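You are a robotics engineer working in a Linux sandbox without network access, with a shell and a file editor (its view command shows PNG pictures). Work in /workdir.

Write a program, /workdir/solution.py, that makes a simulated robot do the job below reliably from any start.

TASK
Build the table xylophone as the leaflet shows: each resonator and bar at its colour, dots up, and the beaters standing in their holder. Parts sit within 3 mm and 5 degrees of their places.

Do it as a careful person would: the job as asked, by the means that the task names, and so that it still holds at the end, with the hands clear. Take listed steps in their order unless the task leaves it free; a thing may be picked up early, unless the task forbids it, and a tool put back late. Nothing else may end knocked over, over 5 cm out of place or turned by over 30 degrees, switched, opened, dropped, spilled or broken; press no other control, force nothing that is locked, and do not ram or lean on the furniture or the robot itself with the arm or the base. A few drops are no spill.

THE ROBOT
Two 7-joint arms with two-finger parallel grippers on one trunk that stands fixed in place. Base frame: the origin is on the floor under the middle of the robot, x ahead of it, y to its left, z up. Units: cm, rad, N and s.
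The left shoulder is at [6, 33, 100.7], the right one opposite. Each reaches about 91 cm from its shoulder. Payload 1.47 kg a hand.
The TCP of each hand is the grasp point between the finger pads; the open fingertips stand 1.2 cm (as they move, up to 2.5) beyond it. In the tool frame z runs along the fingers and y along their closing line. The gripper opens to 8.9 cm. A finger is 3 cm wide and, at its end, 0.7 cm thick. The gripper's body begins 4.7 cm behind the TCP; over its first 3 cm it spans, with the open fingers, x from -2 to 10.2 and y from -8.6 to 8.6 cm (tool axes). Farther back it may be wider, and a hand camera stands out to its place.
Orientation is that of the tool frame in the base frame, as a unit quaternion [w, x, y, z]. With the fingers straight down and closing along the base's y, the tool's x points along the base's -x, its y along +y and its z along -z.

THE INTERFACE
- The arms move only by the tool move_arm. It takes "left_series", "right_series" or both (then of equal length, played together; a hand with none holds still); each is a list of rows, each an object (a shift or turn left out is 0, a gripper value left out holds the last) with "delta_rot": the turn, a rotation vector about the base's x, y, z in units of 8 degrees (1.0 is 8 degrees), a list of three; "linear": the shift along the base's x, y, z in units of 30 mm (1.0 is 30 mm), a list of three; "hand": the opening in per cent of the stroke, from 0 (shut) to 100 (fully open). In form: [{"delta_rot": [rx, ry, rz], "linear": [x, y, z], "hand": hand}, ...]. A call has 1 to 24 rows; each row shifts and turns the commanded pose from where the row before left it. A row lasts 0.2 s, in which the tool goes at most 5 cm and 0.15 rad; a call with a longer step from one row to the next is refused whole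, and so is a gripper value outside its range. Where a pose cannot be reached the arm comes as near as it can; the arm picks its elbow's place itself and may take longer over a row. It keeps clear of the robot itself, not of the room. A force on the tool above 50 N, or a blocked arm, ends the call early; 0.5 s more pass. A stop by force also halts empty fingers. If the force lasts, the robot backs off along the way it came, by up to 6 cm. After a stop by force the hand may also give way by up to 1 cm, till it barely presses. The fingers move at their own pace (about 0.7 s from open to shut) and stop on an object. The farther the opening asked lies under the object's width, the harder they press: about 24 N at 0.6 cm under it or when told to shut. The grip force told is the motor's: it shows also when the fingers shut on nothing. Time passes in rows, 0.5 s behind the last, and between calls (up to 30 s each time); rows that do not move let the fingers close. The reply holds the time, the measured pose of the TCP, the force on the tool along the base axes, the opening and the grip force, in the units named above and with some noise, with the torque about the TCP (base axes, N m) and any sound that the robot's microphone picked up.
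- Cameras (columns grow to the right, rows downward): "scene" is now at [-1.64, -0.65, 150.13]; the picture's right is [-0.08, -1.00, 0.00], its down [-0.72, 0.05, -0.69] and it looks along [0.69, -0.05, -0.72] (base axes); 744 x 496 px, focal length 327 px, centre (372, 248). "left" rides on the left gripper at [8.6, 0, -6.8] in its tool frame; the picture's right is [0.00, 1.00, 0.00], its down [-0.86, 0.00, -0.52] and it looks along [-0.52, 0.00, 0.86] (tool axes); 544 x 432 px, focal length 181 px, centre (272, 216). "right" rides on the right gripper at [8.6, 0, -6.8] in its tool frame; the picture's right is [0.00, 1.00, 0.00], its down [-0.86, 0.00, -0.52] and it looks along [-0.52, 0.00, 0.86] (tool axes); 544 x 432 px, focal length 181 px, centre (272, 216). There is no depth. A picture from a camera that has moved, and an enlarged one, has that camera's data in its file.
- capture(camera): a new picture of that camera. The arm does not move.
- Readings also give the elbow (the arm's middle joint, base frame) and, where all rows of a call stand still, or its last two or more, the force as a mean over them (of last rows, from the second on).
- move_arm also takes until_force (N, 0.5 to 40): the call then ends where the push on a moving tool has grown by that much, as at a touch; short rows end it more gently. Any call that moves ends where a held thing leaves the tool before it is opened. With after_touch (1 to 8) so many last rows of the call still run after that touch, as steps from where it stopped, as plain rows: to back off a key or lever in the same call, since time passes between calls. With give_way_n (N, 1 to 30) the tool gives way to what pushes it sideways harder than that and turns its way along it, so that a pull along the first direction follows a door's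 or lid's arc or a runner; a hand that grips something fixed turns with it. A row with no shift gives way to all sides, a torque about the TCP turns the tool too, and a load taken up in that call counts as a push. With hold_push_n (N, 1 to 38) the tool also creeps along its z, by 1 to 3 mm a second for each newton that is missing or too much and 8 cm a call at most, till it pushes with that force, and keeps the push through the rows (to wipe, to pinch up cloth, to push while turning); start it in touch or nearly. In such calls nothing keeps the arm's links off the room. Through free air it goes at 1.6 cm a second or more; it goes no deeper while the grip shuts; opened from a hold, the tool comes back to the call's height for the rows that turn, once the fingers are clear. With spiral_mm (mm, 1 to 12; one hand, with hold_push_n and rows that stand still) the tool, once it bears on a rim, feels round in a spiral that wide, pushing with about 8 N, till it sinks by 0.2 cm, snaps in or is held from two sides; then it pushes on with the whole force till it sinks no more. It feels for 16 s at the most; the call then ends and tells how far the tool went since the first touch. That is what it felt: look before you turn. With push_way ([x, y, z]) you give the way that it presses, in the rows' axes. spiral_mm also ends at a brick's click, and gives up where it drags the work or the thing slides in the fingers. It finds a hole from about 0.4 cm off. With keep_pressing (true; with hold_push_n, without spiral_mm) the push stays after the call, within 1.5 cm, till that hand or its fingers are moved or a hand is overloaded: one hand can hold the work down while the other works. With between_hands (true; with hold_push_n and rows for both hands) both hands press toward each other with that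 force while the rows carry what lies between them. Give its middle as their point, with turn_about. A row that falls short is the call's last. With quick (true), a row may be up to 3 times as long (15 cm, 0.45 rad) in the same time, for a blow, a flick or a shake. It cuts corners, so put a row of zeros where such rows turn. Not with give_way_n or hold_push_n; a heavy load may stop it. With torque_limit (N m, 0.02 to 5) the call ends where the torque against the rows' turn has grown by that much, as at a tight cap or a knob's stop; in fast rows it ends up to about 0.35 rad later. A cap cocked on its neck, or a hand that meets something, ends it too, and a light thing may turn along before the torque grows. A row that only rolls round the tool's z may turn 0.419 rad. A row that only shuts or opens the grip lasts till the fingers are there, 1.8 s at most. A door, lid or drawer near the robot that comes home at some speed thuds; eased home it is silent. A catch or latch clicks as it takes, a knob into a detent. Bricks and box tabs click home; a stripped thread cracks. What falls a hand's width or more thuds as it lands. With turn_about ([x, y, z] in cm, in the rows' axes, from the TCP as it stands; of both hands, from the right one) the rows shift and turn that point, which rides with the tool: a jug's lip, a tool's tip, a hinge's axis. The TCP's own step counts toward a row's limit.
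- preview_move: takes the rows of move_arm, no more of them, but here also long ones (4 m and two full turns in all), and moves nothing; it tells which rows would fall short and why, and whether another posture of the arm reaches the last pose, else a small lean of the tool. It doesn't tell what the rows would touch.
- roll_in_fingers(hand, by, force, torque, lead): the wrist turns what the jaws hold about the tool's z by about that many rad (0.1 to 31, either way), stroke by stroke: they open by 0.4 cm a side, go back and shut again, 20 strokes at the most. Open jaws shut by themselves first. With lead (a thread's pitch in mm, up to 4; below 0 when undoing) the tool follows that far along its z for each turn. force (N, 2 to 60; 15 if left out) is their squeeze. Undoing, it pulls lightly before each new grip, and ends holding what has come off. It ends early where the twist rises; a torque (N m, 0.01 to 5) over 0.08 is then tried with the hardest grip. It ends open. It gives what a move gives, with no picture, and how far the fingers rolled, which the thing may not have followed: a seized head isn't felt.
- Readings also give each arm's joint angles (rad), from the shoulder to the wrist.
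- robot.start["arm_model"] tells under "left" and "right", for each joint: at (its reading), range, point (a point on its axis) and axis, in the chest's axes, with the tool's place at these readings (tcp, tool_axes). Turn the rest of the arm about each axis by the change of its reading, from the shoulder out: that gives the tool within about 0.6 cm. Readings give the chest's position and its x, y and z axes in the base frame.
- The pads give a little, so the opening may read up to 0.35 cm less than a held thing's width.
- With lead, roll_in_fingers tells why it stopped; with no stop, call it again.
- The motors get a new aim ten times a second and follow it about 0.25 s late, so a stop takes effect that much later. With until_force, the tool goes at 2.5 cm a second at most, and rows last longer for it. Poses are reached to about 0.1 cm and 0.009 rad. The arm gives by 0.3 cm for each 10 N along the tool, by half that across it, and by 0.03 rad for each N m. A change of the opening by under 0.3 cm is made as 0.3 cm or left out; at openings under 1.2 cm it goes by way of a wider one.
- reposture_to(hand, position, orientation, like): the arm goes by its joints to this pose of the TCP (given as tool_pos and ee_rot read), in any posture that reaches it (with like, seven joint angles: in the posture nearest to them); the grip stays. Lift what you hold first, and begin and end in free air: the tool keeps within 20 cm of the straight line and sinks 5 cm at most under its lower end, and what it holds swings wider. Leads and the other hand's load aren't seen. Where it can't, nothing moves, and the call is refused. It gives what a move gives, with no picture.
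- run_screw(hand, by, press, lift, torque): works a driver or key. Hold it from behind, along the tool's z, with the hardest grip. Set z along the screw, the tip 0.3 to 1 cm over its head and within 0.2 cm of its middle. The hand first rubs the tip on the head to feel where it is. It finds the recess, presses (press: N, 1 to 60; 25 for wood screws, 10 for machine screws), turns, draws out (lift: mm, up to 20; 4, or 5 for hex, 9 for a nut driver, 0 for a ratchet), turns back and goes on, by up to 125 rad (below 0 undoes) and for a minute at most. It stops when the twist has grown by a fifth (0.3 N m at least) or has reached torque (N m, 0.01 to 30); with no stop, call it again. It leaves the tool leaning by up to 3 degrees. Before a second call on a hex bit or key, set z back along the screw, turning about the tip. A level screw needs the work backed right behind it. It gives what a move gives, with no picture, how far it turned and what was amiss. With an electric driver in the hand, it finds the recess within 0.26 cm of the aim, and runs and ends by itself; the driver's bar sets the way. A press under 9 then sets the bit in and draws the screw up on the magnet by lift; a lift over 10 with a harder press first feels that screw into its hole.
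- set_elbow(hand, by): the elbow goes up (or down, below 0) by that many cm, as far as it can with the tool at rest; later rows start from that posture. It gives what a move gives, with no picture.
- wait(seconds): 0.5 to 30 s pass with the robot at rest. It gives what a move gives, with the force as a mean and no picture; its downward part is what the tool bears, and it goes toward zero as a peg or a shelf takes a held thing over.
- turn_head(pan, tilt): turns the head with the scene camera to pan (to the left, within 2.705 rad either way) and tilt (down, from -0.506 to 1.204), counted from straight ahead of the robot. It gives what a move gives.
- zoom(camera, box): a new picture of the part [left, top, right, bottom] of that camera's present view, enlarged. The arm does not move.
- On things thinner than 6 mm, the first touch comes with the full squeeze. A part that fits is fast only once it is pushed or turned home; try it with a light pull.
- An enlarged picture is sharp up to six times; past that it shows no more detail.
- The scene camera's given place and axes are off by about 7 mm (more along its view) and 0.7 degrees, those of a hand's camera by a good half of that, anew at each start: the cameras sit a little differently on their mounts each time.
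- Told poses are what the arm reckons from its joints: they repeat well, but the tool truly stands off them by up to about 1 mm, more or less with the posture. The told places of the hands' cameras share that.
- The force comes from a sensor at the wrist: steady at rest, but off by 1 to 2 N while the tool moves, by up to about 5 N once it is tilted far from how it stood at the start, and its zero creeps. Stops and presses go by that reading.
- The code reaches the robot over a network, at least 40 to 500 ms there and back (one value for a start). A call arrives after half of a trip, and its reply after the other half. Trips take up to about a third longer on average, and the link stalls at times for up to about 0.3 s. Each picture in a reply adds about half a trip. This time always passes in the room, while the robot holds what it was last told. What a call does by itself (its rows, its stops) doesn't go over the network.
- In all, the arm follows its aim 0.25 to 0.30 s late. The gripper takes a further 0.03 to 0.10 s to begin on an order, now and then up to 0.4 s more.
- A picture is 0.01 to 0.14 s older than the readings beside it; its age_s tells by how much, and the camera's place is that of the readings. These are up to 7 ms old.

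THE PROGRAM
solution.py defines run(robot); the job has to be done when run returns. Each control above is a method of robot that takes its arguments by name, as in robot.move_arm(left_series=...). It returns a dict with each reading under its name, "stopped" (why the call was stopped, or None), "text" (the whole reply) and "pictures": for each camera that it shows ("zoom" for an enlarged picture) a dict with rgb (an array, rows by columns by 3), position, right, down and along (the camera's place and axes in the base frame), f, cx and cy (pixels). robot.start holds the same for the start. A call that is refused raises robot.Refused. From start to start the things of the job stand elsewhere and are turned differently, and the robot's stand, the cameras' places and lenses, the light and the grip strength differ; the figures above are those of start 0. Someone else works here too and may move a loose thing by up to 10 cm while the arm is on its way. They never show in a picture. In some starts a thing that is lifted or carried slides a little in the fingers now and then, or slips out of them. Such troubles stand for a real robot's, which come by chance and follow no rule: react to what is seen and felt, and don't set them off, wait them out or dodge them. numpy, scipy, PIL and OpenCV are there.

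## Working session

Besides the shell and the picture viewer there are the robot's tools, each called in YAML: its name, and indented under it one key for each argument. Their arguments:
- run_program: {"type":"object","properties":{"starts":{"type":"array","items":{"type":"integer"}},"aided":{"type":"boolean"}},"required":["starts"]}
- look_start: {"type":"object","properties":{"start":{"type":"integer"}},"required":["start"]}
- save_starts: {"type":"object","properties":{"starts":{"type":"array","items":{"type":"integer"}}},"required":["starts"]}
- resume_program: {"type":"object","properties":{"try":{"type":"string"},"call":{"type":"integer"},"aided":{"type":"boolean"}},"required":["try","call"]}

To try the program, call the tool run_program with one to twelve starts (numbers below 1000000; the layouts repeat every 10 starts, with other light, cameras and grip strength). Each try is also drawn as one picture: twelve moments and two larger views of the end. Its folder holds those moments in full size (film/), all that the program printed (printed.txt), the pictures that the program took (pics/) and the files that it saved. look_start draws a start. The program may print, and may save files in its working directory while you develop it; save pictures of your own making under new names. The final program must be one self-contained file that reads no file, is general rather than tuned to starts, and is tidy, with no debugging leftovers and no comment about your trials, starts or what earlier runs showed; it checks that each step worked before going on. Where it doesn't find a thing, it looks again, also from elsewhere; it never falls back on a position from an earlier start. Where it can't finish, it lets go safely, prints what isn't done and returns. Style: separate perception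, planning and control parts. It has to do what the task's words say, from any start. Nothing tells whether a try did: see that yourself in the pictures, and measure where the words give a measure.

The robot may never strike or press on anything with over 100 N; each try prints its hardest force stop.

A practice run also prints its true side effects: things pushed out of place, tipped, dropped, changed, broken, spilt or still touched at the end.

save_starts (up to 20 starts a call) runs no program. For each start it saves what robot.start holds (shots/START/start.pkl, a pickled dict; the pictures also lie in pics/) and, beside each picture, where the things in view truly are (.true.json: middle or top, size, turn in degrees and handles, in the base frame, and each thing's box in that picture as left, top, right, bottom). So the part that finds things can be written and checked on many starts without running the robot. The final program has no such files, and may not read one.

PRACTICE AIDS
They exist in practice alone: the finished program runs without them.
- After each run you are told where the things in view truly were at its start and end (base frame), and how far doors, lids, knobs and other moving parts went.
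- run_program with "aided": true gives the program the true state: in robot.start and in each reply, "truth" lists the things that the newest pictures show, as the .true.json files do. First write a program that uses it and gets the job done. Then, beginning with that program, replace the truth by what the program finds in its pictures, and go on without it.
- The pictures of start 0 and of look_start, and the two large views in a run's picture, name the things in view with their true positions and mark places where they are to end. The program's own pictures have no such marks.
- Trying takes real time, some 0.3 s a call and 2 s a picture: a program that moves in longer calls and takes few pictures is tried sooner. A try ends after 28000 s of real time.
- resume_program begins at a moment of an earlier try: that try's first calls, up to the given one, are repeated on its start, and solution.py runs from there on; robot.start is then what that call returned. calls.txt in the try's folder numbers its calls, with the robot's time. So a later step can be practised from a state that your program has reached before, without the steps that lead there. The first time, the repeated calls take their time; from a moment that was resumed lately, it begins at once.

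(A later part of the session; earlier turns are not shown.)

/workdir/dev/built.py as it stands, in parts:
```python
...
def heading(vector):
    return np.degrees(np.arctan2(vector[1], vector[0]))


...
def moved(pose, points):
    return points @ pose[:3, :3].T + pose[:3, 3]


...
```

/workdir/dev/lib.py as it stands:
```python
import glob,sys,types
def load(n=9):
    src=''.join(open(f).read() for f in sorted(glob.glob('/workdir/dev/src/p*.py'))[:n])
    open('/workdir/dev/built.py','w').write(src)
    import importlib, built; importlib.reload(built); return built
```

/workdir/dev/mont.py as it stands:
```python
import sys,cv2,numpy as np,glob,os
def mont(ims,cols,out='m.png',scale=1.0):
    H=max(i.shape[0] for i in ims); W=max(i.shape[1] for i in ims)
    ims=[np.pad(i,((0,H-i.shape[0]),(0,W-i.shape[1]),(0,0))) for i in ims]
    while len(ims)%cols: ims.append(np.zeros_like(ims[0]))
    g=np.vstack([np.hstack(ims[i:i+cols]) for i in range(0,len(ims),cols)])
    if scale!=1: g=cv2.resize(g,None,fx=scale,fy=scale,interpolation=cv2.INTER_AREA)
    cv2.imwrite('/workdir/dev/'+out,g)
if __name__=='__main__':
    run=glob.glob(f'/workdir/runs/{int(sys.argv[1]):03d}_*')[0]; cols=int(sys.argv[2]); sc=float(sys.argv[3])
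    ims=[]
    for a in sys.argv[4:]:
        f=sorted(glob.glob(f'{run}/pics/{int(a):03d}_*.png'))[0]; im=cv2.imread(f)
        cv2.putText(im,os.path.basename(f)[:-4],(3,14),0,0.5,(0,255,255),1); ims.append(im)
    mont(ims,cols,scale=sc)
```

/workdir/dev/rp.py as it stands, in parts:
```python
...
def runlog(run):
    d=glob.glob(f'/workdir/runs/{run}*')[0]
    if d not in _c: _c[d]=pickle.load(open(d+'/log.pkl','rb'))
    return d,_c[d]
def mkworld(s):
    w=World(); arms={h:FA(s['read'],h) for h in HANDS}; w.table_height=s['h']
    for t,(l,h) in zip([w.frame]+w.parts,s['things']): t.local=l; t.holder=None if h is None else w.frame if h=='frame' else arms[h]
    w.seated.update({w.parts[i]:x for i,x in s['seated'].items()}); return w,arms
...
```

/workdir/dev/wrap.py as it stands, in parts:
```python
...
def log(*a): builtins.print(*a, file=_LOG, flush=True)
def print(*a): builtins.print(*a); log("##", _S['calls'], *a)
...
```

View /workdir/dev/m.png

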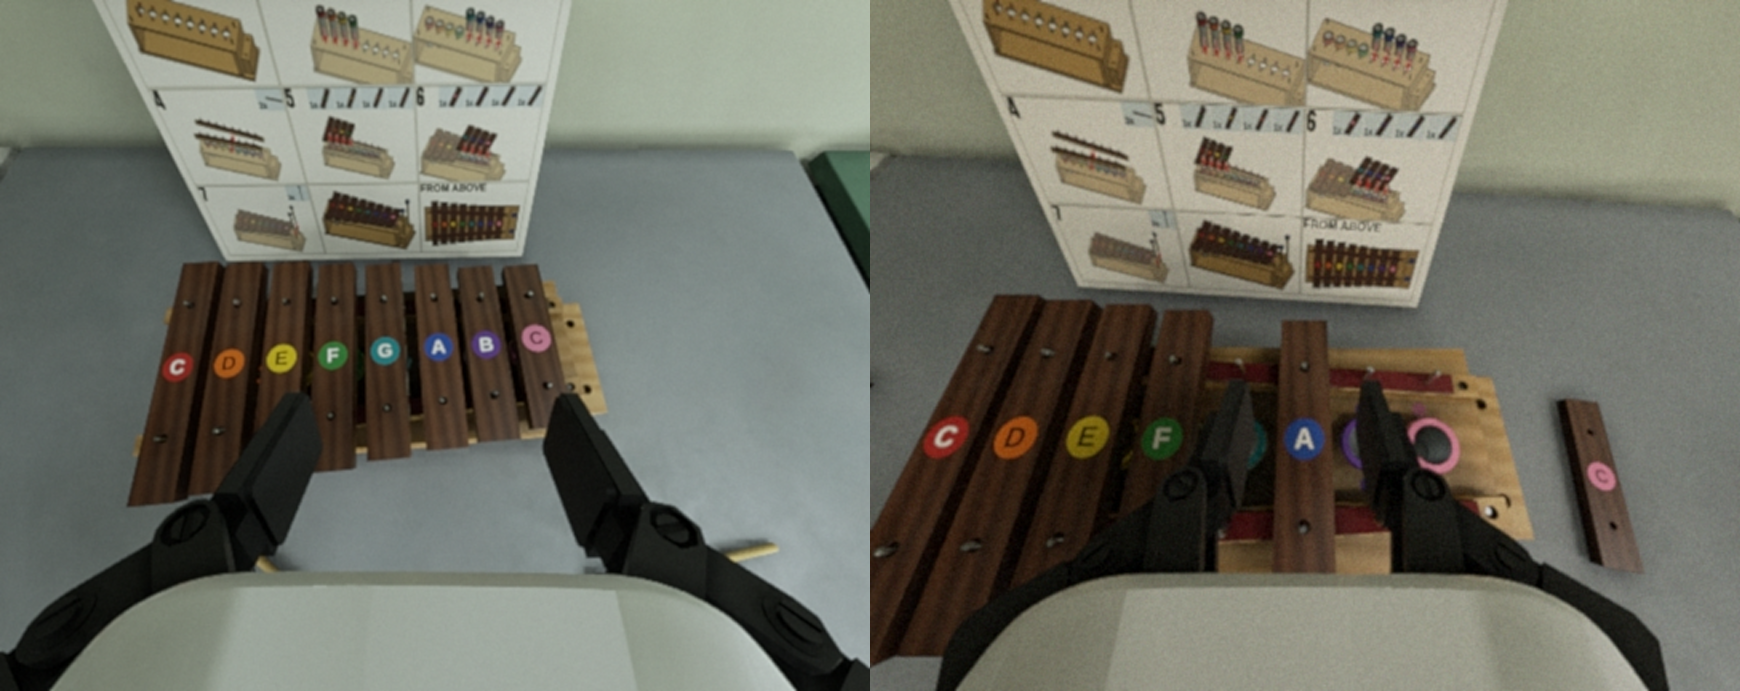

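```bash
cd /workdir/dev; python3 - <<'EOF'
import pickle,glob
for d in sorted(glob.glob('/workdir/runs/*')):
    try: L=pickle.load(open(d+'/log.pkl','rb'))
    except Exception as e: continue
    t=[l for l in L['looks'] if l.get('truth')]
    if t: print(d,len(t)); last=t[-1]
print(str(last['truth'])[:1500])
EOF
f=$(ls ../shots/1/pics/*scene*.true.json | head -1); head -c 900 $f; cat t63.py
```

```text
{"time_s": 0.0, "things": [{"name": "xylophone frame", "centre": [82.3, 0.8, 79.4], "size": [42.4, 15.6, 10.7], "yaw": -92.0, "tilt": 0, "foot_top_z": [74.0, 84.7], "box": [291, 185, 421, 238]}, {"name": "pin rail", "centre": [54.9, 1.2, 76.0], "size": [36.8, 1.6, 4.1], "yaw": -88.0, "tilt": 0, "foot_top_z": [74.0, 78.1], "box": [290, 275, 422, 292]}, {"name": "pin rail", "centre": [59.8, -0.3, 76.0], "size": [36.8, 1.6, 4.1], "yaw": -93.0, "tilt": 0, "foot_top_z": [74.0, 78.1], "box": [299, 262, 426, 277]}, {"name": "red resonator", "centre": [59.0, -32.1, 78.1], "size": [3.5, 3.3, 8.2], "yaw": 69.0, "tilt": 0, "foot_top_z": [74.0, 82.2], "box": [465, 251, 483, 277]}, {"name": "red dot bar", "centre": [74.0, 26.6, 74.7], "size": [3.2, 20.0, 1.4], "yaw": -91.0, "tilt": 0, "foot_top_z": [74.0, 75.4], "box": [265, 219, 281, 264]}, {"name": "orange resonator", "centre": [55.2, 31.7, 77.6], # seat checks with the built code
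from rp import *
import re
n=0
for d in sorted(sum([glob.glob(f'/workdir/runs/{r}*') for r in sys.argv[1:]],[])):
    r=d.split('/')[-1]; c=None
    for l in open(d+'/out.txt'):
        m=re.match(r' *(\d+) look (\w+)',l)
        if m: c=int(m[1]); cam=m[2]
        m=re.match(r' +seated_pose (\w+ bar|pin rail \d)',l)
        if m:
            try: w,a,v=moment(r,c)
            except Exception as e: continue
            p=follow_frame(w,v)
            if p is None: continue
            w.frame.put(p); t=named(w,m[1]); n+=1
            if seated_pose(w,t,v) is None:
                q=caught_pose(w,t,v); print(r,c,cam,m[1],l.split(']')[1].strip(),None if q is None else step_between(w.seat(t),q),flush=True)
print(n)Traceback (most recent call last):
  File "<stdin>", line 5, in <module>
TypeError: list indices must be integers or slices, not str
```

save_starts:
  starts: [143,155]

```text
shots/143: start.pkl, pics/000_scene.true.json, pics/000_right.true.json, pics/000_left.true.json
shots/155: start.pkl, pics/000_scene.true.json, pics/000_right.true.json, pics/000_left.true.json
```

```bash
cd /workdir/dev; python3 - <<'EOF'
import json,glob,pickle,numpy as np
for s in (143,155):
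    f=glob.glob(f'/workdir/shots/{s}/pics/*scene*.true.json')[0]
    print(s,[t for t in json.load(open(f))['things'] if 'frame' in t['name']])
EOF
cat > t81.py <<'EOF'
from rp import *
for run in ('043_start143','043_start155'):
    d,L=runlog(run)
    for c,s in L['states'].items():
        w,a=mkworld(s); f=w.frame.pose
        print(c, moved(f,np.array([0,-1.8,0])), round(heading(f[:3,0]),2), [r.local[:2,3] for r in w.rails if r in w.seated])
EOF
python3 t81.py
```

```text
143 [{'name': 'xylophone frame', 'centre': [78.9, -0.9, 79.4], 'size': [42.4, 15.6, 10.7], 'yaw': -85.0, 'tilt': 0, 'foot_top_z': [74.0, 84.7], 'box': [314, 192, 441, 244]}]
155 [{'name': 'xylophone frame', 'centre': [77.4, -0.8, 79.4], 'size': [42.4, 15.6, 10.7], 'yaw': -90.0, 'tilt': 0, 'foot_top_z': [74.0, 84.7], 'box': [306, 191, 425, 240]}]
27 [78.83 -0.85 83.24] 5.44 []
48 [78.94 -0.83 83.32] 4.99 []
90 [78.94 -0.85 83.32] 5.02 []
113 [78.91 -0.81 83.35] 5.31 []
138 [78.97 -0.82 83.31] 5.01 []
158 [78.96 -0.82 83.32] 4.94 []
183 [79.02 -0.83 83.29] 4.95 []
204 [78.87 -0.81 83.35] 5.36 []
225 [78.84 -0.79 83.34] 5.32 []
251 [78.85 -0.9  83.33] 5.29 [array([ 4.8, -0. ])]
274 [78.86 -0.83 83.37] 5.35 [array([ 4.8, -0. ]), array([-4.75, -0.01])]
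294 [78.86 -0.83 83.37] 5.35 [array([ 4.8, -0. ]), array([-4.75, -0.01])]
315 [78.86 -0.83 83.37] 5.35 [array([ 4.8, -0. ]), array([-4.75, -0.01])]
337 [78.93 -0.79 83.34] 5.08 [array([ 4.8, -0. ]), array([-4.75, -0.01])]
357 [78.89 -0.88 83.4 ] 5.35 [array([ 4.8, -0. ]), array([-4.75, -0.01])]
377 [78.93 -0.69 83.42] 5.07 [array([ 4.8, -0. ]), array([-4.75, -0.01])]
397 [78.85 -0.81 83.46] 5.31 [array([ 4.8, -0. ]), array([-4.75, -0.01])]
422 [78.58 -0.76 83.52] 5.34 [array([ 4.8, -0. ]), array([-4.75, -0.01])]
444 [78.9  -0.63 83.54] 5.03 [array([ 4.8, -0. ]), array([-4.75, -0.01])]
463 [78.9  -0.57 83.55] 4.93 [array([ 4.8, -0. ]), array([-4.75, -0.01])]
485 [78.77 -0.53 83.39] 5.3 [array([ 4.8, -0. ]), array([-4.75, -0.01])]
503 [78.77 -0.53 83.39] 5.3 [array([ 4.8, -0. ]), array([-4.75, -0.01])]
27 [77.31 -0.9  83.49] 0.06 []
52 [77.38 -0.79 83.47] 0.4 []
74 [77.36 -0.77 83.5 ] 0.39 []
99 [77.3  -0.87 83.46] 0.07 []
120 [77.35 -0.73 83.51] 0.4 []
142 [77.35 -0.88 83.49] 0.11 []
163 [77.34 -0.75 83.5 ] 0.35 []
184 [77.38 -0.94 83.44] 0.03 []
205 [77.38 -0.84 83.51] 0.1 []
228 [77.32 -0.69 83.47] 0.15 [array([ 4.76, -0.04])]
248 [77.31 -0.82 83.47] 0.1 [array([ 4.76, -0.04]), array([-4.71,  0.04])]
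268 [77.31 -0.82 83.47] 0.1 [array([ 4.76, -0.04]), array([-4.71,  0.04])]
288 [77.31 -0.82 83.47] 0.1 [array([ 4.76, -0.04]), array([-4.71,  0.04])]
309 [77.38 -0.78 83.44] 0.44 [array([ 4.76, -0.04]), array([-4.71,  0.04])]
328 [77.32 -0.75 83.53] 0.1 [array([ 4.76, -0.04]), array([-4.71,  0.04])]
348 [77.31 -0.64 83.59] 0.54 [array([ 4.76, -0.04]), array([-4.71,  0.04])]
367 [77.29 -0.62 83.62] 0.23 [array([ 4.76, -0.04]), array([-4.71,  0.04])]
385 [77.26 -0.49 83.7 ] 0.21 [array([ 4.76, -0.04]), array([-4.71,  0.04])]
405 [77.25 -0.48 83.75] 0.42 [array([ 4.76, -0.04]), array([-4.71,  0.04])]
431 [77.25 -0.43 83.77] 0.21 [array([ 4.76, -0.04]), array([-4.71,  0.04])]
```

run_program:
  starts: [155,143]
  aided: true

```text
start 155: the program ran to its end; ended at 884 s after 563 calls; force stops 0; side effects: none; picture: runs/045_start155/film.png
truly, at the start (base frame, cm): xylophone frame middle [77.4, -0.8, 79.4], turned -90.0 degrees; pin rail middle [55.1, -0.6, 76.0], turned -87.0 degrees; pin rail middle [61.6, 0.5, 76.0], turned -90.0 degrees; red resonator middle [53.3, -28.4, 78.1], turned 100.0 degrees; red dot bar middle [78.0, 26.3, 74.7], turned -94.0 degrees; orange resonator middle [62.2, 31.6, 77.6], turned 84.0 degrees; orange dot bar middle [77.4, -37.1, 74.7], turned -91.0 degrees; yellow resonator middle [58.5, -48.9, 77.2], turned 89.0 degrees; yellow dot bar middle [82.0, 38.3, 74.7], turned -97.0 degrees; green resonator middle [57.0, 49.1, 77.1], turned 63.0 degrees; green dot bar middle [74.4, -25.9, 74.7], turned -88.0 degrees; teal resonator middle [63.0, -32.6, 76.7], turned 114.0 degrees; teal dot bar middle [73.4, -47.0, 74.7], turned -102.0 degrees; blue resonator middle [53.0, 29.6, 76.4], turned 85.0 degrees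; blue dot bar middle [77.4, 32.0, 74.7], turned -90.0 degrees; purple resonator middle [56.0, -38.2, 76.2], turned 90.0 degrees
truly, at the end (base frame, cm): xylophone frame middle [77.4, -0.8, 79.4], turned -90.0 degrees; pin rail middle [82.1, 1.1, 85.4], turned -93.0 degrees; pin rail middle [72.6, 1.1, 85.4], turned -87.0 degrees; red resonator middle [77.3, 15.7, 80.7], turned 125.0 degrees; red dot bar middle [77.1, 15.9, 86.2], turned -90.0 degrees; orange dot bar middle [77.3, 11.7, 86.2], turned -90.0 degrees; yellow dot bar middle [77.2, 7.5, 86.2], turned -90.0 degrees; green resonator middle [77.4, 3.1, 81.7], turned 13.0 degrees; green dot bar middle [77.3, 3.3, 86.2], turned -90.0 degrees; teal resonator middle [77.3, -1.0, 82.1], turned 140.0 degrees; teal dot bar middle [77.3, -0.9, 86.2], turned -90.0 degrees; blue dot bar middle [77.3, -5.1, 86.2], turned -90.0 degrees; purple dot bar middle [77.3, -9.3, 86.2], turned -90.0 degrees; pink resonator middle [77.4, -13.7, 82.8], turned 77.0 degrees; pink dot bar middle [77.3, -13.5, 86.2], turned -90.0 degrees; xylophone beater middle [57.9, -30.6, 74.7], turned 24.0 degrees
Stopped: no way was found for the purple bar.
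Not in place: purple bar, beater 1, beater 2

start 143: the program ran to its end; ended at 1282 s after 664 calls; force stops 0; side effects: none; picture: runs/045_start143/film.png
truly, at the start (base frame, cm): xylophone frame middle [78.9, -0.9, 79.4], turned -85.0 degrees; pin rail middle [56.2, 0.0, 76.0], turned -89.0 degrees; pin rail middle [60.4, -0.1, 76.0], turned -88.0 degrees; red resonator middle [57.8, -32.7, 78.1], turned 76.0 degrees; red dot bar middle [73.1, 26.6, 74.7], turned -94.0 degrees; orange resonator middle [67.0, 33.3, 77.6], turned 94.0 degrees; orange dot bar middle [77.5, -38.9, 74.7], turned -91.0 degrees; yellow resonator middle [60.1, -48.3, 77.2], turned 114.0 degrees; yellow dot bar middle [72.7, 38.3, 74.7], turned -90.0 degrees; green resonator middle [53.2, 36.8, 77.1], turned 102.0 degrees; green dot bar middle [75.0, -26.4, 74.7], turned -86.0 degrees; teal resonator middle [61.2, -26.3, 76.7], turned 101.0 degrees; teal dot bar middle [75.9, -45.0, 74.7], turned -96.0 degrees; blue resonator middle [57.7, 42.7, 76.4], turned 73.0 degrees; blue dot bar middle [83.5, 33.0, 74.7], turned -89.0 degrees; purple resonator middle [61.8, -39.7, 76.2], turned 61.0 degrees
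truly, at the end (base frame, cm): xylophone frame middle [78.9, -0.9, 79.4], turned -85.0 degrees; pin rail middle [74.0, 0.5, 85.4], turned -82.0 degrees; pin rail middle [83.5, 1.4, 85.4], turned -88.0 degrees; red resonator middle [77.4, 15.6, 80.7], turned 95.0 degrees; red dot bar middle [77.4, 15.7, 86.2], turned -85.0 degrees; orange dot bar middle [77.8, 11.5, 86.2], turned -84.0 degrees; yellow dot bar middle [78.2, 7.3, 86.2], turned -85.0 degrees; green dot bar middle [78.4, 3.2, 86.2], turned -85.0 degrees; teal resonator middle [79.0, -1.1, 82.1], turned 101.0 degrees; teal dot bar middle [78.9, -1.0, 86.2], turned -85.0 degrees; blue resonator middle [79.4, -5.3, 82.4], turned 37.0 degrees; blue dot bar middle [79.3, -5.2, 86.2], turned -85.0 degrees; purple resonator middle [79.6, -9.5, 82.6], turned 66.0 degrees; purple dot bar middle [79.6, -9.4, 86.2], turned -85.0 degrees; pink resonator middle [80.0, -13.8, 82.8], turned 71.0 degrees; pink dot bar middle [79.9, -13.6, 86.2], turned -85.0 degrees
Trying again: things aren't where they were.
Trying again: the pink bar isn't in its seat.
Trying again: the pink bar isn't in its seat.
The xylophone is built.
```

```bash
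cd /workdir/dev; cat src/p4_planning.py
```

```text
# ======================================================================================
# Planning
# ======================================================================================

HANDS, STROKE = ("left", "right"), 8.9
READY_X, READY_HEIGHT, USUAL_TABLE_HEIGHT = 60.0, 32.0, 75.0


def pointing(azimuth, pitch):
    """The tool pitched forward from straight down, its camera on top and its fingers level."""
    return turn(Z, azimuth) @ turn(Y, -pitch) @ turn(X, 180)


def above(tool, height):
    """The tool drawn up by a height, along the faces of its finger pads."""
    way = Z - tool[2, 1] * tool[:3, 1]
    return shift(*way * height / way[2]) @ tool


class Chain:
    """The kinematics of one arm. Like the robot, it follows a path with the least joint motion."""

    LONGEST_STRETCH, TOOL_LENGTH, WRIST_OFFSET = 63.6, 24.7, 7.6

    def __init__(self, model, chest):
        self.axes, self.points = unit(np.array(model["axis"], float)), np.array(model["point"]) + chest
        self.zero, self.limits = np.array(model["at"]), np.array(model["range"])
        self.tool = shift(*np.add(model["tcp"], chest))
        self.tool[:3, :3] = Rotation.from_matrix(np.transpose(model["tool_axes"])).as_matrix()
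        self.shoulder = self.points[0]

    def forward(self, joints):
        """The tool's pose, and each joint's axis and a point on it."""
        rotation, offset, axes, points = np.eye(3), np.zeros(3), [], []
        for axis, point, angle in zip(self.axes, self.points, joints - self.zero):
            axes.append(rotation @ axis)
            points.append(rotation @ point + offset)
            rotation = rotation @ cv2.Rodrigues(axis * angle)[0]
            offset = points[-1] - rotation @ point
        pose = shift(*offset)
        pose[:3, :3] = rotation
        return pose @ self.tool, np.array(axes), np.array(points)

    def solve(self, joints, target, rounds):
        """Joints near the given ones that reach the target, with the points of the arm; or None."""
        for _ in range(rounds):
            pose, axes, points = self.forward(joints)
            error = np.r_[target[:3, 3] - pose[:3, 3], 25 * cv2.Rodrigues(target[:3, :3] @ pose[:3, :3].T)[0].ravel()]
            if norm(error) < 0.05:
                return joints, points
            jacobian = np.c_[np.cross(axes, pose[:3, 3] - points), 25 * axes].T
            step = jacobian.T @ np.linalg.solve(jacobian @ jacobian.T + 0.3 * np.eye(6), error)
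            joints = joints + step * min(1, 0.5 / np.abs(step).max())
        return None

    def strain(self, poses):
        """How uncomfortable each pose of the tool is; infinite where it is of no use."""
        reach, fingers = poses[..., :3, 3] - self.shoulder, poses[..., :3, 2]
        along = (reach * fingers).sum(axis=-1)
        across = norm(reach - along[..., None] * fingers, axis=-1)
        stretch = np.hypot(along - self.TOOL_LENGTH, across - self.WRIST_OFFSET)
        slant = norm(fingers[..., :2], axis=-1) - (fingers[..., :2] * unit(reach[..., :2])).sum(axis=-1)
        roll = np.abs(poses[..., 2, 1])
        usable = (stretch < self.LONGEST_STRETCH) & (slant < 1.0) & (fingers[..., 2] < -0.3) & (roll < 0.45)
        return np.where(usable, np.maximum(stretch - 59, 0) ** 2 / 25 + 1.5 * slant + roll, np.inf)

    def postures(self, pose):
        """Some postures with the elbow up that reach the pose."""
        found = []
        wrists = ((0, 0.5), (0, -0.5), (1.2, 0.6), (-1.2, 0.6))
        for (swing, elbow), (roll, bend) in product(((0.3, 0), (0.7, -0.7), (-0.1, 0.7), (-1.0, 1.2)), wrists):
            seed = np.array([swing, 0.6, elbow, 1.6, roll, bend, -roll])
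            relative = inv(self.forward(seed)[0]) @ pose
            seed[6] += np.arctan2(relative[1, 0] - relative[0, 1], relative[0, 0] + relative[1, 1]) * self._roll_sign()
            solved = self.solve(seed, pose, 30)
            if solved:
                joints = np.where(self.limits[:, 1] > np.pi, solved[0], (solved[0] + np.pi) % (2 * np.pi) - np.pi)
                if all(np.abs(joints - other).max() > 0.25 for other in found):
                    found.append(joints)
        return found

    def _roll_sign(self):
        return np.sign(self.axes[6] @ self.tool[:3, 2])

    def follow(self, joints, poses, obstacles):
        """How awkward it is to follow the poses from these joints, and the joints at each; or None."""
        track, arms = [], []
        for pose in poses:
            solved = self.solve(joints, pose, 8)
            if not solved or np.abs(solved[0] - joints).max() > 0.6:
                return None
            joints, points = solved
            if np.minimum(joints - self.limits[:, 0], self.limits[:, 1] - joints).min() < 0.12:
                return None
            track.append(joints)
            arms.append(points)
        track, arms = np.array(track), np.array(arms)
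        elbows, wrists = arms[:, 3], arms[:, 4]
        forearms = np.concatenate([wrists + share * (elbows - wrists) for share in (0, 0.2, 0.5, 1)])
        room = obstacles.distance(forearms, 12).min() - 6.5
        inward = (np.sign(self.shoulder[1]) * (self.shoulder[1] - elbows[:, 1])).max()
        if room < 0 or inward > 22 or track[:, 5].min() < -1.3:
            return None
        margin = np.minimum(track - self.limits[:, 0], self.limits[:, 1] - track).min()
        steps = np.abs(np.diff(track, axis=0, prepend=track[:1]))
        bend = np.hypot(track[:, 1], track[:, 5]).min()
        cost = (np.exp(-margin / 0.25) + np.exp(-bend / 0.2) + 0.5 * np.exp(-room / 1.5)
                + 2 * steps.max() + 0.03 * steps.sum()
                + 0.03 * max(inward - 5, 0) + 0.03 * max(self.shoulder[2] - elbows[:, 2].min(), 0))
        return cost, track

    def posture_for(self, waypoints, obstacles):
        """The best joints at the first waypoint for following them all; or None.

        Small differences grow where the upper arm passes upright, so the postures beside it must do too.
        """
        poses = poses_along(waypoints, 3.0, 6.0)
        backwards = [self.follow(joints, poses[::-1], obstacles) for joints in self.postures(poses[-1])]
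        starts = [track[-1] for _, track in filter(None, backwards)] + self.postures(poses[0])
        forwards = [self.follow(joints, poses, obstacles) for joints in starts]
        swivel = np.array([0.15, 0, -0.15, 0, 0, 0, 0])
        for _, track in sorted(filter(None, forwards), key=lambda option: option[0]):
            if all(self.follow(track[0] + side * swivel, poses, obstacles) for side in (-1, 1)):
                return track[0]
        return None


# The tool's pose in the part's frame, the part's width there, and the openings worth trying.
Grasp = namedtuple("Grasp", "pose width openings cost")


def grasp_at(corner, pitch, width, plays, cost, rest=np.eye(4)):
    """The grasp that puts the lowest corner of the fingers at a point, while the part is in the given pose."""
    pose = shift(*corner) @ pointing(0, pitch) @ shift(np.copysign(1.5, pitch), 0, -finger_tip(width))
    return Grasp(inv(rest) @ pose, width, [round(min(width + play, STROKE), 1) for play in plays], cost)


def resonator_grasps(part):
    """By the collar when it stands or lies, by the tube when it is overturned, or by both its ends."""
    width, plays = 2 * part.RADIUS, (1.5, 0.9, 0.45)
    standing = [grasp_at(((pitch - 45) / 100, 0, -1.2), pitch, width, plays, abs(pitch - 50) / 50)
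                for pitch in (50, 58, 42, 34, 26, 66)]
    lying = [grasp_at((pitch / 30 - 1.5 + 0.65 * way, 0, 0.8), pitch, width, plays, 0.5 + abs(pitch - 50) / 100,
                      turn(Z, 90 - 90 * way) @ part.rests[1])
             for way, pitches in ((1, (55, 45, 20, 0)), (-1, (40, 20, 0))) for pitch in pitches]
    overturned = [grasp_at((x, 0, part.length - 2.2), pitch, 2 * part.TUBE, (2.2, 1.5), 0.5, part.rests[2])
                  for x, pitch in ((-0.5, 58), (-0.3, 65), (1.1, -20), (1.0, -30))]
    endwise = [grasp_at((-1.5, part.length / 2, -depth), 0, part.length, (1.5, 0.7), 1.5 - depth, turn(X, 90))
               for depth in (0.6, 0.0)]
    return standing + lying + overturned + endwise


def rail_grasps(part):
    """By two neighbouring pins, whether these point up, towards the hand or away from it."""
    ways = [(0.4, part.FELT + 0.3, pitch, abs(pitch - 58) / 20, np.eye(4)) for pitch in (58, 52, 63)]
    ways += [(x, 0.22, pitch, 2.0, turn(Z, yaw) @ part.rests[1])
             for x, pitch, yaw in ((-2.6, 65, 0), (-2.8, 59, 0), (2.2, 0, 180), (2.2, 4, 180))]
    width = part.PIN_SPACING + 2 * part.PIN
    return [grasp_at((x, pins * part.PIN_SPACING, z), pitch, width, (1.6, 0.8), cost + 2 * abs(pins), rest)
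            for x, z, pitch, cost, rest in ways for pins in (0, -1, 1)]


def bar_grasps(part):
    """Across it, with the hand over any of its four long faces."""
    flat, on_edge = (2 * part.HALF_WIDTH, (1.3, 0.8, 0.36)), (part.THICKNESS, (2.0, 1.3, 0.8))
    return [grasp_at((-back, 0, -0.2), pitch, *(on_edge if roll % 180 else flat), abs(pitch - 56) / 25 + back ** 2 / 25,
                     turn(X, roll) @ shift(z=part.THICKNESS / 2))
            for roll in (0, 90, 180, 270) for pitch in (56, 62, 66, 48, 38, 25)
            for back in np.arange(0, min(part.half_length - 1.5, 8), 1.5)]


def beater_grasps(part):
    """By the stick, with the fingertips as low as the things about it allow."""
    rest = part.rests[0]
    return [grasp_at((down, 0, floor), pitch, 2 * part.STICK, (2.4, 1.6, 0.9),
                     abs(pitch - 42) / 40 + abs(down - 8) / 15 + 2 * (floor - 0.2), rest)
            for pitch in (42, 52, 30) for down in (8.0, 5.5, 3.2) for floor in (0.2, 0.4, 0.58, 0.76)]


GRASPS = {Resonator: resonator_grasps, Rail: rail_grasps, Bar: bar_grasps, Beater: beater_grasps}


@lru_cache(maxsize=None)
def hand_skin(width):
    fingers, rest = gripper(width)
    return (np.concatenate([skin(solid, 0.6) for solid in fingers]),
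            np.concatenate([skin(solid, 1.7) for solid in rest]))


def hand_room(obstacles, pose, width):
    """The hand's distance from the obstacles beyond the least that is allowed."""
    fingers, rest = hand_skin(round(width, 1))
    room = obstacles.distance(moved(pose, fingers), 2.5).min() + 0.03
    return room if room < 0 else min(room, obstacles.distance(moved(pose, rest), 3.0).min() - 0.35)


def is_free(obstacles, waypoints, spacing, width, room, load=None, load_room=0.0):
    """Whether the hand, and the points of its load, keep their room all along the way."""
    return all(hand_room(obstacles, pose, width) > room
               and (load is None or obstacles.distance(moved(pose, load), 2).min() > load_room)
               for pose in poses_along(waypoints, spacing, 6.0)[1:])


def route(obstacles, start, end, width, lifts, load=None):
    """The lowest free way up, across and down, as waypoints; or None.

    lifts are the least at both ends. Where something overhangs the start, the way leads back first.
    """
    off, over = above(start, lifts[0]), above(end, lifts[1])
    if not (is_free(obstacles, [start, off], 1.2, width, 0) and is_free(obstacles, [end, over], 1.2, width, 0)):
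        return None
    for way in ([off], [off, shift(-5) @ off]):
        for height in np.arange(min(off[2, 3], over[2, 3]), 122, 1.5):
            first, last = (above(pose, max(0, height - pose[2, 3])) for pose in (way[-1], over))
            if is_free(obstacles, [first, last], 2.0, width, 1.0, load, 1.4):
                if all(is_free(obstacles, leg, 1.2, width, 0, load, -0.15) for leg in (way + [first], [over, last])):
                    return [start] + way * (len(way) > 1) + [first, last, end]
                break
    return None


def release_for(obstacles, pose, grasp, drop):
    """The least height above a pose, with the opening, at which the hand can let go; or None."""
    for height in np.arange(0.1, drop + 0.01, 0.3):
        for opening in grasp.openings:
            room = hand_room(obstacles, above(pose, height), opening)
            if room > (0 if opening == grasp.openings[-1] else 0.25):
                return height, opening, room
    return None


def ready_above(pose, table_height):
    """A pose high above and short of everything, in which the arm may change its posture."""
    return shift(min(READY_X - pose[0, 3], 0), 0, table_height + READY_HEIGHT - pose[2, 3]) @ pose


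def way_out(world, pose, width):
    """Waypoints that take an empty hand from a pose to a ready pose."""
    obstacles, ready = world.obstacles(), ready_above(pose, world.table_height)
    routes = (route(obstacles, pose @ shift(z=-back), ready, width, (3.0, 0)) for back in (0, 4, 8))
    return next(filter(None, routes), [above(pose, 12), ready])


def viewpoints(frame_pose, side):
    """Two quite different poses from which a hand (side 1: the left) sees the whole frame."""
    x, y, z = frame_pose[:3, 3]
    return [shift(x - 9, y + 14 * side, z + 15) @ pointing(-35 * side, 40),
            shift(x - 8, y + 3 * side, z + 13) @ pointing(-20 * side, 45) @ turn(Z, -45 * side)]


def search_poses(table_height, side):
    """Poses from which a hand (side 1: the left) sees its half of the table, also behind things."""
    return [shift(x, y * side, table_height + 24) @ pointing(azimuth * side, pitch)
            for x, y, azimuth, pitch in ((58, 8, -10, 35), (62, 40, 0, 40), (76, 34, -10, 55))]


def seat_viewpoint(world, part):
    """The nearer hand, and a pose from which it sees a part's seat."""
    x, y, _ = world.seat(part)[:3, 3]
    back = 14 if isinstance(part, Beater) else 8
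    return HANDS[int(y < 0)], shift(x - back, y, world.table_height + 25) @ pointing(0, 50)


def stray_viewpoints(world, point):
    """The nearer hand, and two poses from which it sees a point from different sides."""
    spot = shift(np.clip(point[0], 56, 85), point[1], world.table_height + 26)
    return HANDS[int(point[1] < 0)], [spot @ turn(Z, azimuth) @ shift(-18) @ pointing(0, 50) for azimuth in (-40, 40)]


def lookout(world, part, hover, eye):
    """The tool's pose from which to aim: for a beater, one that shows its tip clear of other wood."""
    if isinstance(part, Beater):
        others, tip = Solids(world.solids([part], 0.6)), moved(part.local, part.mating_points())
        for offset in sorted(lattice(0, np.arange(-7, 1), (0, 2, 4)), key=norm):
            pose = shift(*offset) @ hover
            if not others.hide(moved(pose, eye), moved(pose, 3 * tip - 2 * eye))[0]:
                return pose
    return hover


def next_offset(misses):
    """The sideways offset from the aim that is likeliest to find the seat, after those that missed it."""
    offsets = lattice(np.linspace(-0.5, 0.5, 21), np.linspace(-0.5, 0.5, 21), 0)
    odds = np.exp(-norm(offsets, axis=1) / 0.15)
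    for miss in misses:
        odds *= 1 - 0.85 * np.exp(-(norm((offsets - miss)[:, :2], axis=1) / 0.11) ** 2)
    return offsets[odds.argmax()]


# approach: from the ready pose to where the hand looks at the part; carry: from the grasp to the release.
Plan = namedtuple("Plan", "cost hand part grasp opening joints approach carry spot dragged", defaults=[False])
Option = namedtuple("Option", "cost pose opening")


class Planner:
    """Plans the moves of one part while all the others stay where they are."""

    def __init__(self, world, chains, part, failed=(), ahead=False):
        self.world, self.chains, self.part = world, chains, part
        self.failed = [(plan.hand, plan.carry[0], plan.carry[-1]) for plan in failed if plan.part is part]
        self.obstacles, self.grasps = world.obstacles([part], ahead), GRASPS[type(part)](part)
        self.points = np.concatenate([skin(solid, 1.0) for solid in part.solids])
        twists = np.array([turn(Z, twist) for twist in part.twists])
        self.tools = twists @ np.array([grasp.pose for grasp in self.grasps])[:, None]
        self.known = {}

    def _pick(self, tool, grasp):
        for opening in grasp.openings:
            room = hand_room(self.obstacles, tool, opening)
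            if room > 0.12:
                return Option(0.7 * np.exp(-room / 0.3) + 0.3 * np.exp(grasp.width - opening), tool, opening)
        return None

    def _place(self, tool, grasp, drop):
        release = release_for(self.obstacles, tool, grasp, drop)
        if not release:
            return None
        height, opening, room = release
        return Option(0.25 * height + 0.3 * np.exp(-room / 0.3), above(tool, height), opening)

    def _options(self, hand, index, pose, drop=None):
        """The few most comfortable ways to take the part at a pose or, given a drop, to leave it."""
        key = hand, index, pose.tobytes(), drop
            tools, grasp = pose @ self.tools[index], self.grasps[index]
            strains, self.known[key] = self.chains[hand].strain(tools), []
            for strain, tool in sorted(zip(strains, tools), key=lambda pair: pair[0]):
                if strain == np.inf or len(self.known[key]) == 5:
                    break
                option = self._pick(tool, grasp) if drop is None else self._place(tool, grasp, drop)
                if option:
                    self.known[key].append(option._replace(cost=option.cost + strain))

    def _strains(self, pose):
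        """For each hand and grasp, the least strain of holding the part in a pose."""
        return np.array([self.chains[hand].strain(pose @ self.tools).min(axis=1) for hand in HANDS])

    def _bounds(self, start, goal):
        """For each hand and grasp, a lower bound on the cost of a transfer from reach alone."""
        return [grasp.cost for grasp in self.grasps] + self._strains(start) + self._strains(goal)

    def _pick_costs(self):
        """For each hand and grasp, the least cost of taking the part where it lies."""
        def least(hand, index):
            return min((option.cost for option in self._options(hand, index, self.part.pose)), default=np.inf)

        return np.array([[grasp.cost + least(hand, index) for index, grasp in enumerate(self.grasps)]
                         for hand in HANDS])

    def _pairings(self, start, goal, drop, limit):
        """The ways to take the part at the start and let it go at the goal, cheapest first."""
        bounds, found = self._bounds(start, goal), []
        for bound, (side, index) in sorted(zip(bounds.ravel(), np.ndindex(bounds.shape))) + [(limit, (0, 0))]:
            found.sort(key=lambda pairing: pairing[0])
            while found and found[0][0] < min(bound + 0.6, limit):
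                yield found.pop(0)
            if bound >= limit:
                return
            hand, grasp = HANDS[side], self.grasps[index]
            for pick in self._options(hand, index, start):
                for place in self._options(hand, index, goal, drop):
                    swing = gap_between(pick.pose, place.pose)[1]
                    found.append((grasp.cost + pick.cost + place.cost + swing / 300, hand, grasp, pick, place))

    def _way_in(self, hand, start, carry, opening):
        """The posture and the approach for a carry that begins with the part at the start; or None."""
        lift = max(9.0, moved(start, self.points)[:, 2].max() + 6.0 - carry[0][2, 3])
        approach = route(self.obstacles, ready_above(carry[0], self.world.table_height), carry[0], opening, (0, lift))
        joints = approach and self.chains[hand].posture_for(approach + carry[1:], self.obstacles)
        return None if joints is None else (joints, approach[:-1] + [above(carry[0], lift)])

    def transfer(self, start, spot=None, limit=10.0):
        """A plan that takes the part from the start to its seat, or to a spot on the table; or None."""
        part, tried = self.part, []
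        goal, entry, drop = (self.world.seat(part), part.entry, part.drop) if spot is None else (spot, 0.0, 0.15)
        for cost, hand, grasp, pick, place in self._pairings(start, goal, drop, limit):
            if any(hand == other and gap_between(pick.pose, a)[1] + gap_between(place.pose, b)[1] < 15
                   and gap_between(pick.pose, a)[0] < 1 for other, a, b in tried + self.failed):
                continue
            tried.append((hand, pick.pose, place.pose))
            load = moved(inv(grasp.pose), self.points)
            carry = route(self.obstacles, pick.pose, place.pose, grasp.width, (2.0, entry + 1.5), load)
            if carry and (way_in := self._way_in(hand, start, carry, pick.opening)):
                return Plan(cost, hand, part, grasp, pick.opening, *way_in, carry, spot)
            if len(tried) > 14:
                break
        return None

    def spots(self, area):
        """Resting poses within the area (a polygon), each with the room that it has about it."""
        shape = np.concatenate([skin(solid, 2.5) for solid in self.part.solids])
        places = lattice(np.arange(50, 80, 2.5), np.arange(-42, 43, 6), self.world.table_height)
        others, found = Solids(self.world.solids([self.part])), []
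        for place, lay in product(places, self.part.halfway if self.part.overturned() else self.part.lays):
            spot = shift(*place - moved(lay, shape).mean(axis=0) * (1, 1, 0)) @ lay
            points = moved(spot, shape)
            ends = points[np.r_[points[:, :2].argmin(axis=0), points[:, :2].argmax(axis=0)], :2]
            inside = min(cv2.pointPolygonTest(area, tuple(end), True) for end in ends)
            if inside > -0.5:
                found.append((spot, others.distance(points, min(inside + 2.5, 5.0)).min()))
        return [(spot, room) for spot, room in found if room > 2.0]

    def by_way_of_table(self, area, limit, onward=None):
        """A plan that lays the part on a spot from which this or an onward planner gets it to its seat; or None."""
        start, seat, onward, picks = self.part.pose, self.world.seat(self.part), onward or self, self._pick_costs()
        ranked = [((picks + self._strains(spot)).min() + min(self._bounds(spot, seat).min(), 20) + 3 / room, spot)
                  for spot, room in self.spots(area) if gap_between(spot, start) > (1.0, 0)]
        for bound, spot in sorted(ranked, key=lambda option: option[0])[:20]:
            if bound < np.inf and (self.part.overturned() or onward.transfer(spot, limit=limit)):
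                if plan := self.transfer(start, spot, limit):
                    return plan
        return None

    def aside(self, area, crowd):
        """A plan that lays the part on a roomy spot, well away from a crowd of solids; or None."""
        start, picks = self.part.pose, self._pick_costs()
        ranked = [((picks + self._strains(spot)).min() + 6 / room, spot) for spot, room in self.spots(area)
                  if crowd.distance(moved(spot, self.points), 8.0).min() > 7.0]
        ranked.sort(key=lambda option: option[0])
        plans = (self.transfer(start, spot) for bound, spot in ranked[:10] if bound < np.inf)
        return next(filter(None, plans), None)

    def _slides(self, area):
        """The shifts along the table that give the part clearly more room, the best first."""
        start, others, found = self.part.pose, Solids(self.world.solids([self.part])), []

        def room_and_depth(offset):
            middle = moved(start, self.part.middle) + offset
            return (others.distance(moved(start, self.points) + offset, 2.5).min(),
                    min(cv2.pointPolygonTest(area, tuple(middle[:2]), True), 4.0))

        first_room, first_depth = room_and_depth(0)
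        for angle in heading(start[:3, 0]) + np.arange(0, 360, 15):
            for offset in np.outer(np.arange(1, 21), turn(Z, angle)[:3, 0]):
                room, depth = room_and_depth(offset)
                if room < min(first_room, 0.3) - 0.1 or depth < first_depth - 3:
                    break
                found.append((0.06 * norm(offset) - room - 0.1 * depth, room, offset))
        return [offset for _, room, offset in sorted(found, key=lambda slide: slide[0]) if room > first_room + 0.5]

    def drag(self, area):
        """A plan that draws a low part clear of its neighbours, with the shut fingers on its top; or None."""
        part, middle = self.part, moved(self.part.pose, self.part.middle)
        points, everything = moved(part.pose, self.points), self.world.obstacles()
        top = points[norm((points - middle)[:, :2], axis=1) < 1.2, 2].max()
        slides = self._slides(area)[:6] if top < self.world.table_height + 3.8 else []
        tools = [shift(*middle[:2], top) @ turn(Z, azimuth) @ grasp_at((0, 0, 0), pitch, 0, (), 0).pose
                 for azimuth in range(-90, 91, 15) for pitch in (50, 35, 62)]
        tools = [tool for tool in tools if hand_room(everything, above(tool, 0.4), 0) > 0.1]
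        for offset in slides:
            strokes = [np.array([tool, shift(*offset) @ tool]) for tool in tools]
            options = [(self.chains[hand].strain(stroke).sum(), hand, list(stroke))
                       for hand in HANDS for stroke in strokes]
            for cost, hand, stroke in sorted(options, key=lambda option: option[0])[:8]:
                clear = cost < np.inf and is_free(self.obstacles, stroke, 1.2, 0, 0)
                if clear and (way_in := self._way_in(hand, part.pose, stroke, 0)):
                    grasp = Grasp(inv(part.pose) @ stroke[0], 0, [0], 0)
                    return Plan(cost, hand, part, grasp, 0, *way_in, stroke, shift(*offset) @ part.pose, dragged=True)
        return None


def plan_next(world, chains, parts, area, failed):
    """A plan that moves one of the parts, if need be in a way that has failed before, or else makes room."""
    plan = plan_move(world, chains, parts, area, failed)
    if failed and not plan:
        plan = plan_move(world, chains, parts, area, [])
    return plan or plan_room(world, chains, parts, area, failed)


def plan_move(world, chains, parts, area, failed):
    """A plan for one of the parts, or None: an easy way before an awkward one, straight before roundabout."""
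    planners = [Planner(world, chains, part, failed) for part in parts]
    for planner in planners:
        troublesome = planner.part.leaning(world.table_height) or len(planner.failed) > 2
        if troublesome and (plan := planner.by_way_of_table(area, 10.0)):
            return plan
    for limit in (2.6, 10.0):
        for planner in planners:
            if plan := planner.transfer(planner.part.pose, limit=limit):
                return plan
        for planner in planners:
            if plan := planner.by_way_of_table(area, limit + 0.6):
                return plan
    return None


def plan_ahead(world, chains, part, area):
    """A plan that moves a part which will be hard to get at once the bars overhang the table; or None."""
    now, later = Planner(world, chains, part), Planner(world, chains, part, ahead=True)
    if later.transfer(part.pose, limit=1.5):
        return None
    return now.by_way_of_table(area, 3.2, later) or now.by_way_of_table(area, 10.0, later)


def plan_room(world, chains, parts, area, failed):
    """A plan that drags one of the parts clear, or takes their nearest neighbour out of the way; or None."""
    for part in parts:
        failed_drags = sum(plan.dragged for plan in failed if plan.part is part)
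        if failed_drags < 3 and (plan := Planner(world, chains, part).drag(area)):
            return plan
    crowd = Solids([solid for part in parts for solid in posed(part.pose, part.solids)])
    planners = [Planner(world, chains, other) for other in world.loose() if other not in parts]
    gaps = [crowd.distance(moved(planner.part.pose, planner.points), 6.0).min() for planner in planners]
    for gap, planner in sorted(zip(gaps, planners), key=lambda pair: pair[0]):
        plan = gap < 6.0 and planner.aside(area, crowd)
        if plan:
            return plan
    return None
```

```bash
cd /workdir/dev; cat src/p5_control.py; ./tr.sh 045_start155 348 368 | cut -c1-140
```

```text
# ======================================================================================
# Control
# ======================================================================================

ROW_CM, ROW_DEGREES, MOST_ROWS = 3.0, 8.0, 24
BRISK, CAREFUL, CREEPING = (3.5, 7.0), (1.5, 4.0), (0.2, 1.0)
PARK_JOINTS = (-0.13, -0.87, -0.6, 2.62, 0.05, 0.65, -0.73)


class Setback(Exception):
    """A step didn't work out, and has to be planned and tried anew."""


class Link:
    """Calls the robot and keeps its newest readings."""

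    def __init__(self, robot):
        self.robot, self.readings = robot, dict(robot.start)

    def call(self, control, **arguments):
        try:
            reply = getattr(self.robot, control)(**arguments)
        except self.robot.Refused as refusal:
            raise Setback(f"{control} was refused: {refusal}") from None
        self.readings.update(reply)
        return reply


class Arm:
    """Moves one hand. Rows count from the commanded pose, which is kept as aim."""

    def __init__(self, link, hand):
        self.link, self.hand, self.side = link, hand, 1 if hand == "left" else -1
        self.aim, self.parked = self.pose, False

    def _reading(self, name):
        return self.link.readings[f"{self.hand}_{name}"]

    @property
    def pose(self):
        pose = shift(*self._reading("tool_pos"))
        pose[:3, :3] = Rotation.from_quat(np.roll(self._reading("ee_rot"), -1)).as_matrix()
        return pose

    @property
    def width(self):
        return self._reading("width")

    def _play(self, rows, **options):
        self.parked = False
        return self.link.call("move_arm", **{f"{self.hand}_series": rows}, **options)["stopped"]

    def follow(self, waypoints, pace=BRISK, opening=None, **options):
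        """Goes through the waypoints, resting at each; tells whether it got to the last."""
        poses = [self.aim]
        for waypoint in waypoints:
            if gap_between(poses[-1], waypoint) > (1e-3, 1e-3):
                poses += poses_along([poses[-1], waypoint], *pace)[1:] + [waypoint]
        steps = [step_between(start, end) for start, end in zip(poses, poses[1:])] or [np.zeros(6)]
        rows = [{"linear": list(step[:3] / ROW_CM), "delta_rot": list(step[3:] / ROW_DEGREES)} for step in steps]
        if opening is not None:
            rows[0]["hand"] = min(100 * opening / STROKE, 100)
        for first in range(0, len(rows), MOST_ROWS):
            stopped = self._play(rows[first:first + MOST_ROWS], **options)
            self.aim = poses[min(first + MOST_ROWS, len(poses) - 1)]
            distance, angle = gap_between(self.pose, self.aim)
            if stopped or distance > 0.6 or angle > 2.5:
                self.aim = self.pose
                return False
        return True

    def go(self, waypoints, pace=BRISK, opening=None):
        if not self.follow(waypoints, pace, opening):
            raise Setback(f"the {self.hand} arm didn't get through: {self.link.readings['stopped'] or 'out of reach'}")

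    def align(self, target, points, tolerance):
        """Goes to the target so that the given points (tool frame) end within a tolerance sideways."""
        self.go([target], CAREFUL)
        for _ in range(5):
            errors = (moved(target, points) - moved(self.pose, points))[:, :2]
            if norm(errors, axis=1).max() < tolerance:
                return
            step = np.r_[errors.mean(axis=0), 0, 0, 0, 0]
            if norm(errors - step[:2], axis=1).max() > tolerance / 2:
                step[5] = step_between(self.pose, target)[5]
            self.go([nudged(self.aim, step)], CAREFUL)

    def lower(self, depth, force=5.0, pace=CREEPING):
        """Goes down by a depth or till it touches; gives the part of the depth that is left."""
        goal = above(self.pose, -depth)[2, 3]
        self.follow([above(self.aim, -depth)], pace, until_force=force)
        return self.pose[2, 3] - goal

    def wipe(self, offset, force):
        """Moves along the table while it presses down, and lifts off."""
        self.follow([shift(*offset) @ self.aim], (0.4, 1.0), hold_push_n=force, push_way=[0, 0, -1])
        self.follow([above(self.aim, 2.0)], CAREFUL)
        self.aim = self.pose

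    def grip(self, opening):
        self._play([{"hand": float(np.clip(100 * opening / STROKE, 0, 100))}])

    def _swing(self, pose, **options):
        orientation = np.roll(Rotation.from_matrix(pose[:3, :3]).as_quat(), 1)
        self.link.call("reposture_to", hand=self.hand, position=pose[:3, 3].tolist(),
                       orientation=orientation.tolist(), **options)
        self.aim, self.parked = self.pose, False

    def reposture(self, pose, joints):
        """Goes to a pose in the posture of these joints, by a detour where the direct way is refused."""
        halfway = nudged(self.pose, step_between(self.pose, pose) / 2)
        for detour in ([], [halfway], [pose], [raised(halfway, 8)]):
            with suppress(Setback):
                for stop in detour:
                    self._swing(stop)
                self._swing(pose, like=list(map(float, joints)))
                if gap_between(self.pose, pose)[0] < 2:
                    return
        raise Setback(f"the {self.hand} arm can't change its posture")

    def park(self):
        """From a ready pose to one beside the table, out of the scene camera's sight."""
        self.reposture(shift(38, 56 * self.side, 108) @ pointing(0, 45), PARK_JOINTS)
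        self.parked = True


class Cameras:
    """Takes pictures and makes views of them, with what is known of each camera's faults."""

    def __init__(self, link, arms, world):
        self.link, self.arms, self.world = link, arms, world
        self.mounts, self.tints = dict.fromkeys(("scene", *HANDS), np.eye(4)), {}

    def _view(self, camera, picture):
        blockers = []
        if camera in self.arms:
            fingers, rest = gripper(round(self.arms[camera].width, 1))
            blockers = posed(self.arms[camera].pose, fingers + rest[:-1], 0.05)
        view = View(picture, self.mounts[camera], blockers)
        tint = view.balance(self.world.table_height or USUAL_TABLE_HEIGHT, self.tints.get(camera))
        self.tints.setdefault(camera, tint)
        return view

    def look(self, camera):
        return self._view(camera, self.link.call("capture", camera=camera)["pictures"][camera])

    def close_up(self, camera, whole, point, magnify=3.0):
        """An enlarged view about a point of the camera's whole view."""
        size = whole.size / magnify
        corner = np.clip(whole.project(np.array(point, float))[0] - size / 2, 0, whole.size - size)
        reply = self.link.call("zoom", camera=camera, box=np.r_[corner, corner + size].tolist())
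        return self._view(camera, reply["pictures"]["zoom"])

    def scene(self, points, pan=0.0, tilt=0.8):
        """Enlarged views of the scene camera, one about each point."""
        self.link.call("turn_head", pan=pan, tilt=tilt)
        whole = self.look("scene")
        return [self.close_up("scene", whole, point) for point in points]
 fl yellow bar [ 0.0 -0.0 0.0 -0. -0.0 -0.0] s1.0 n191
 fl yellow bar [-0.0 0.0 0.0 0. 0. -0. ] s1.0 n182
== 365 green bar right c0.6/0.1 pick [ 71.6 -26.0 77.1] az1.9 p55.9 o4.5 place [74.5 3.2 88.7] az0.7 p55.9
```

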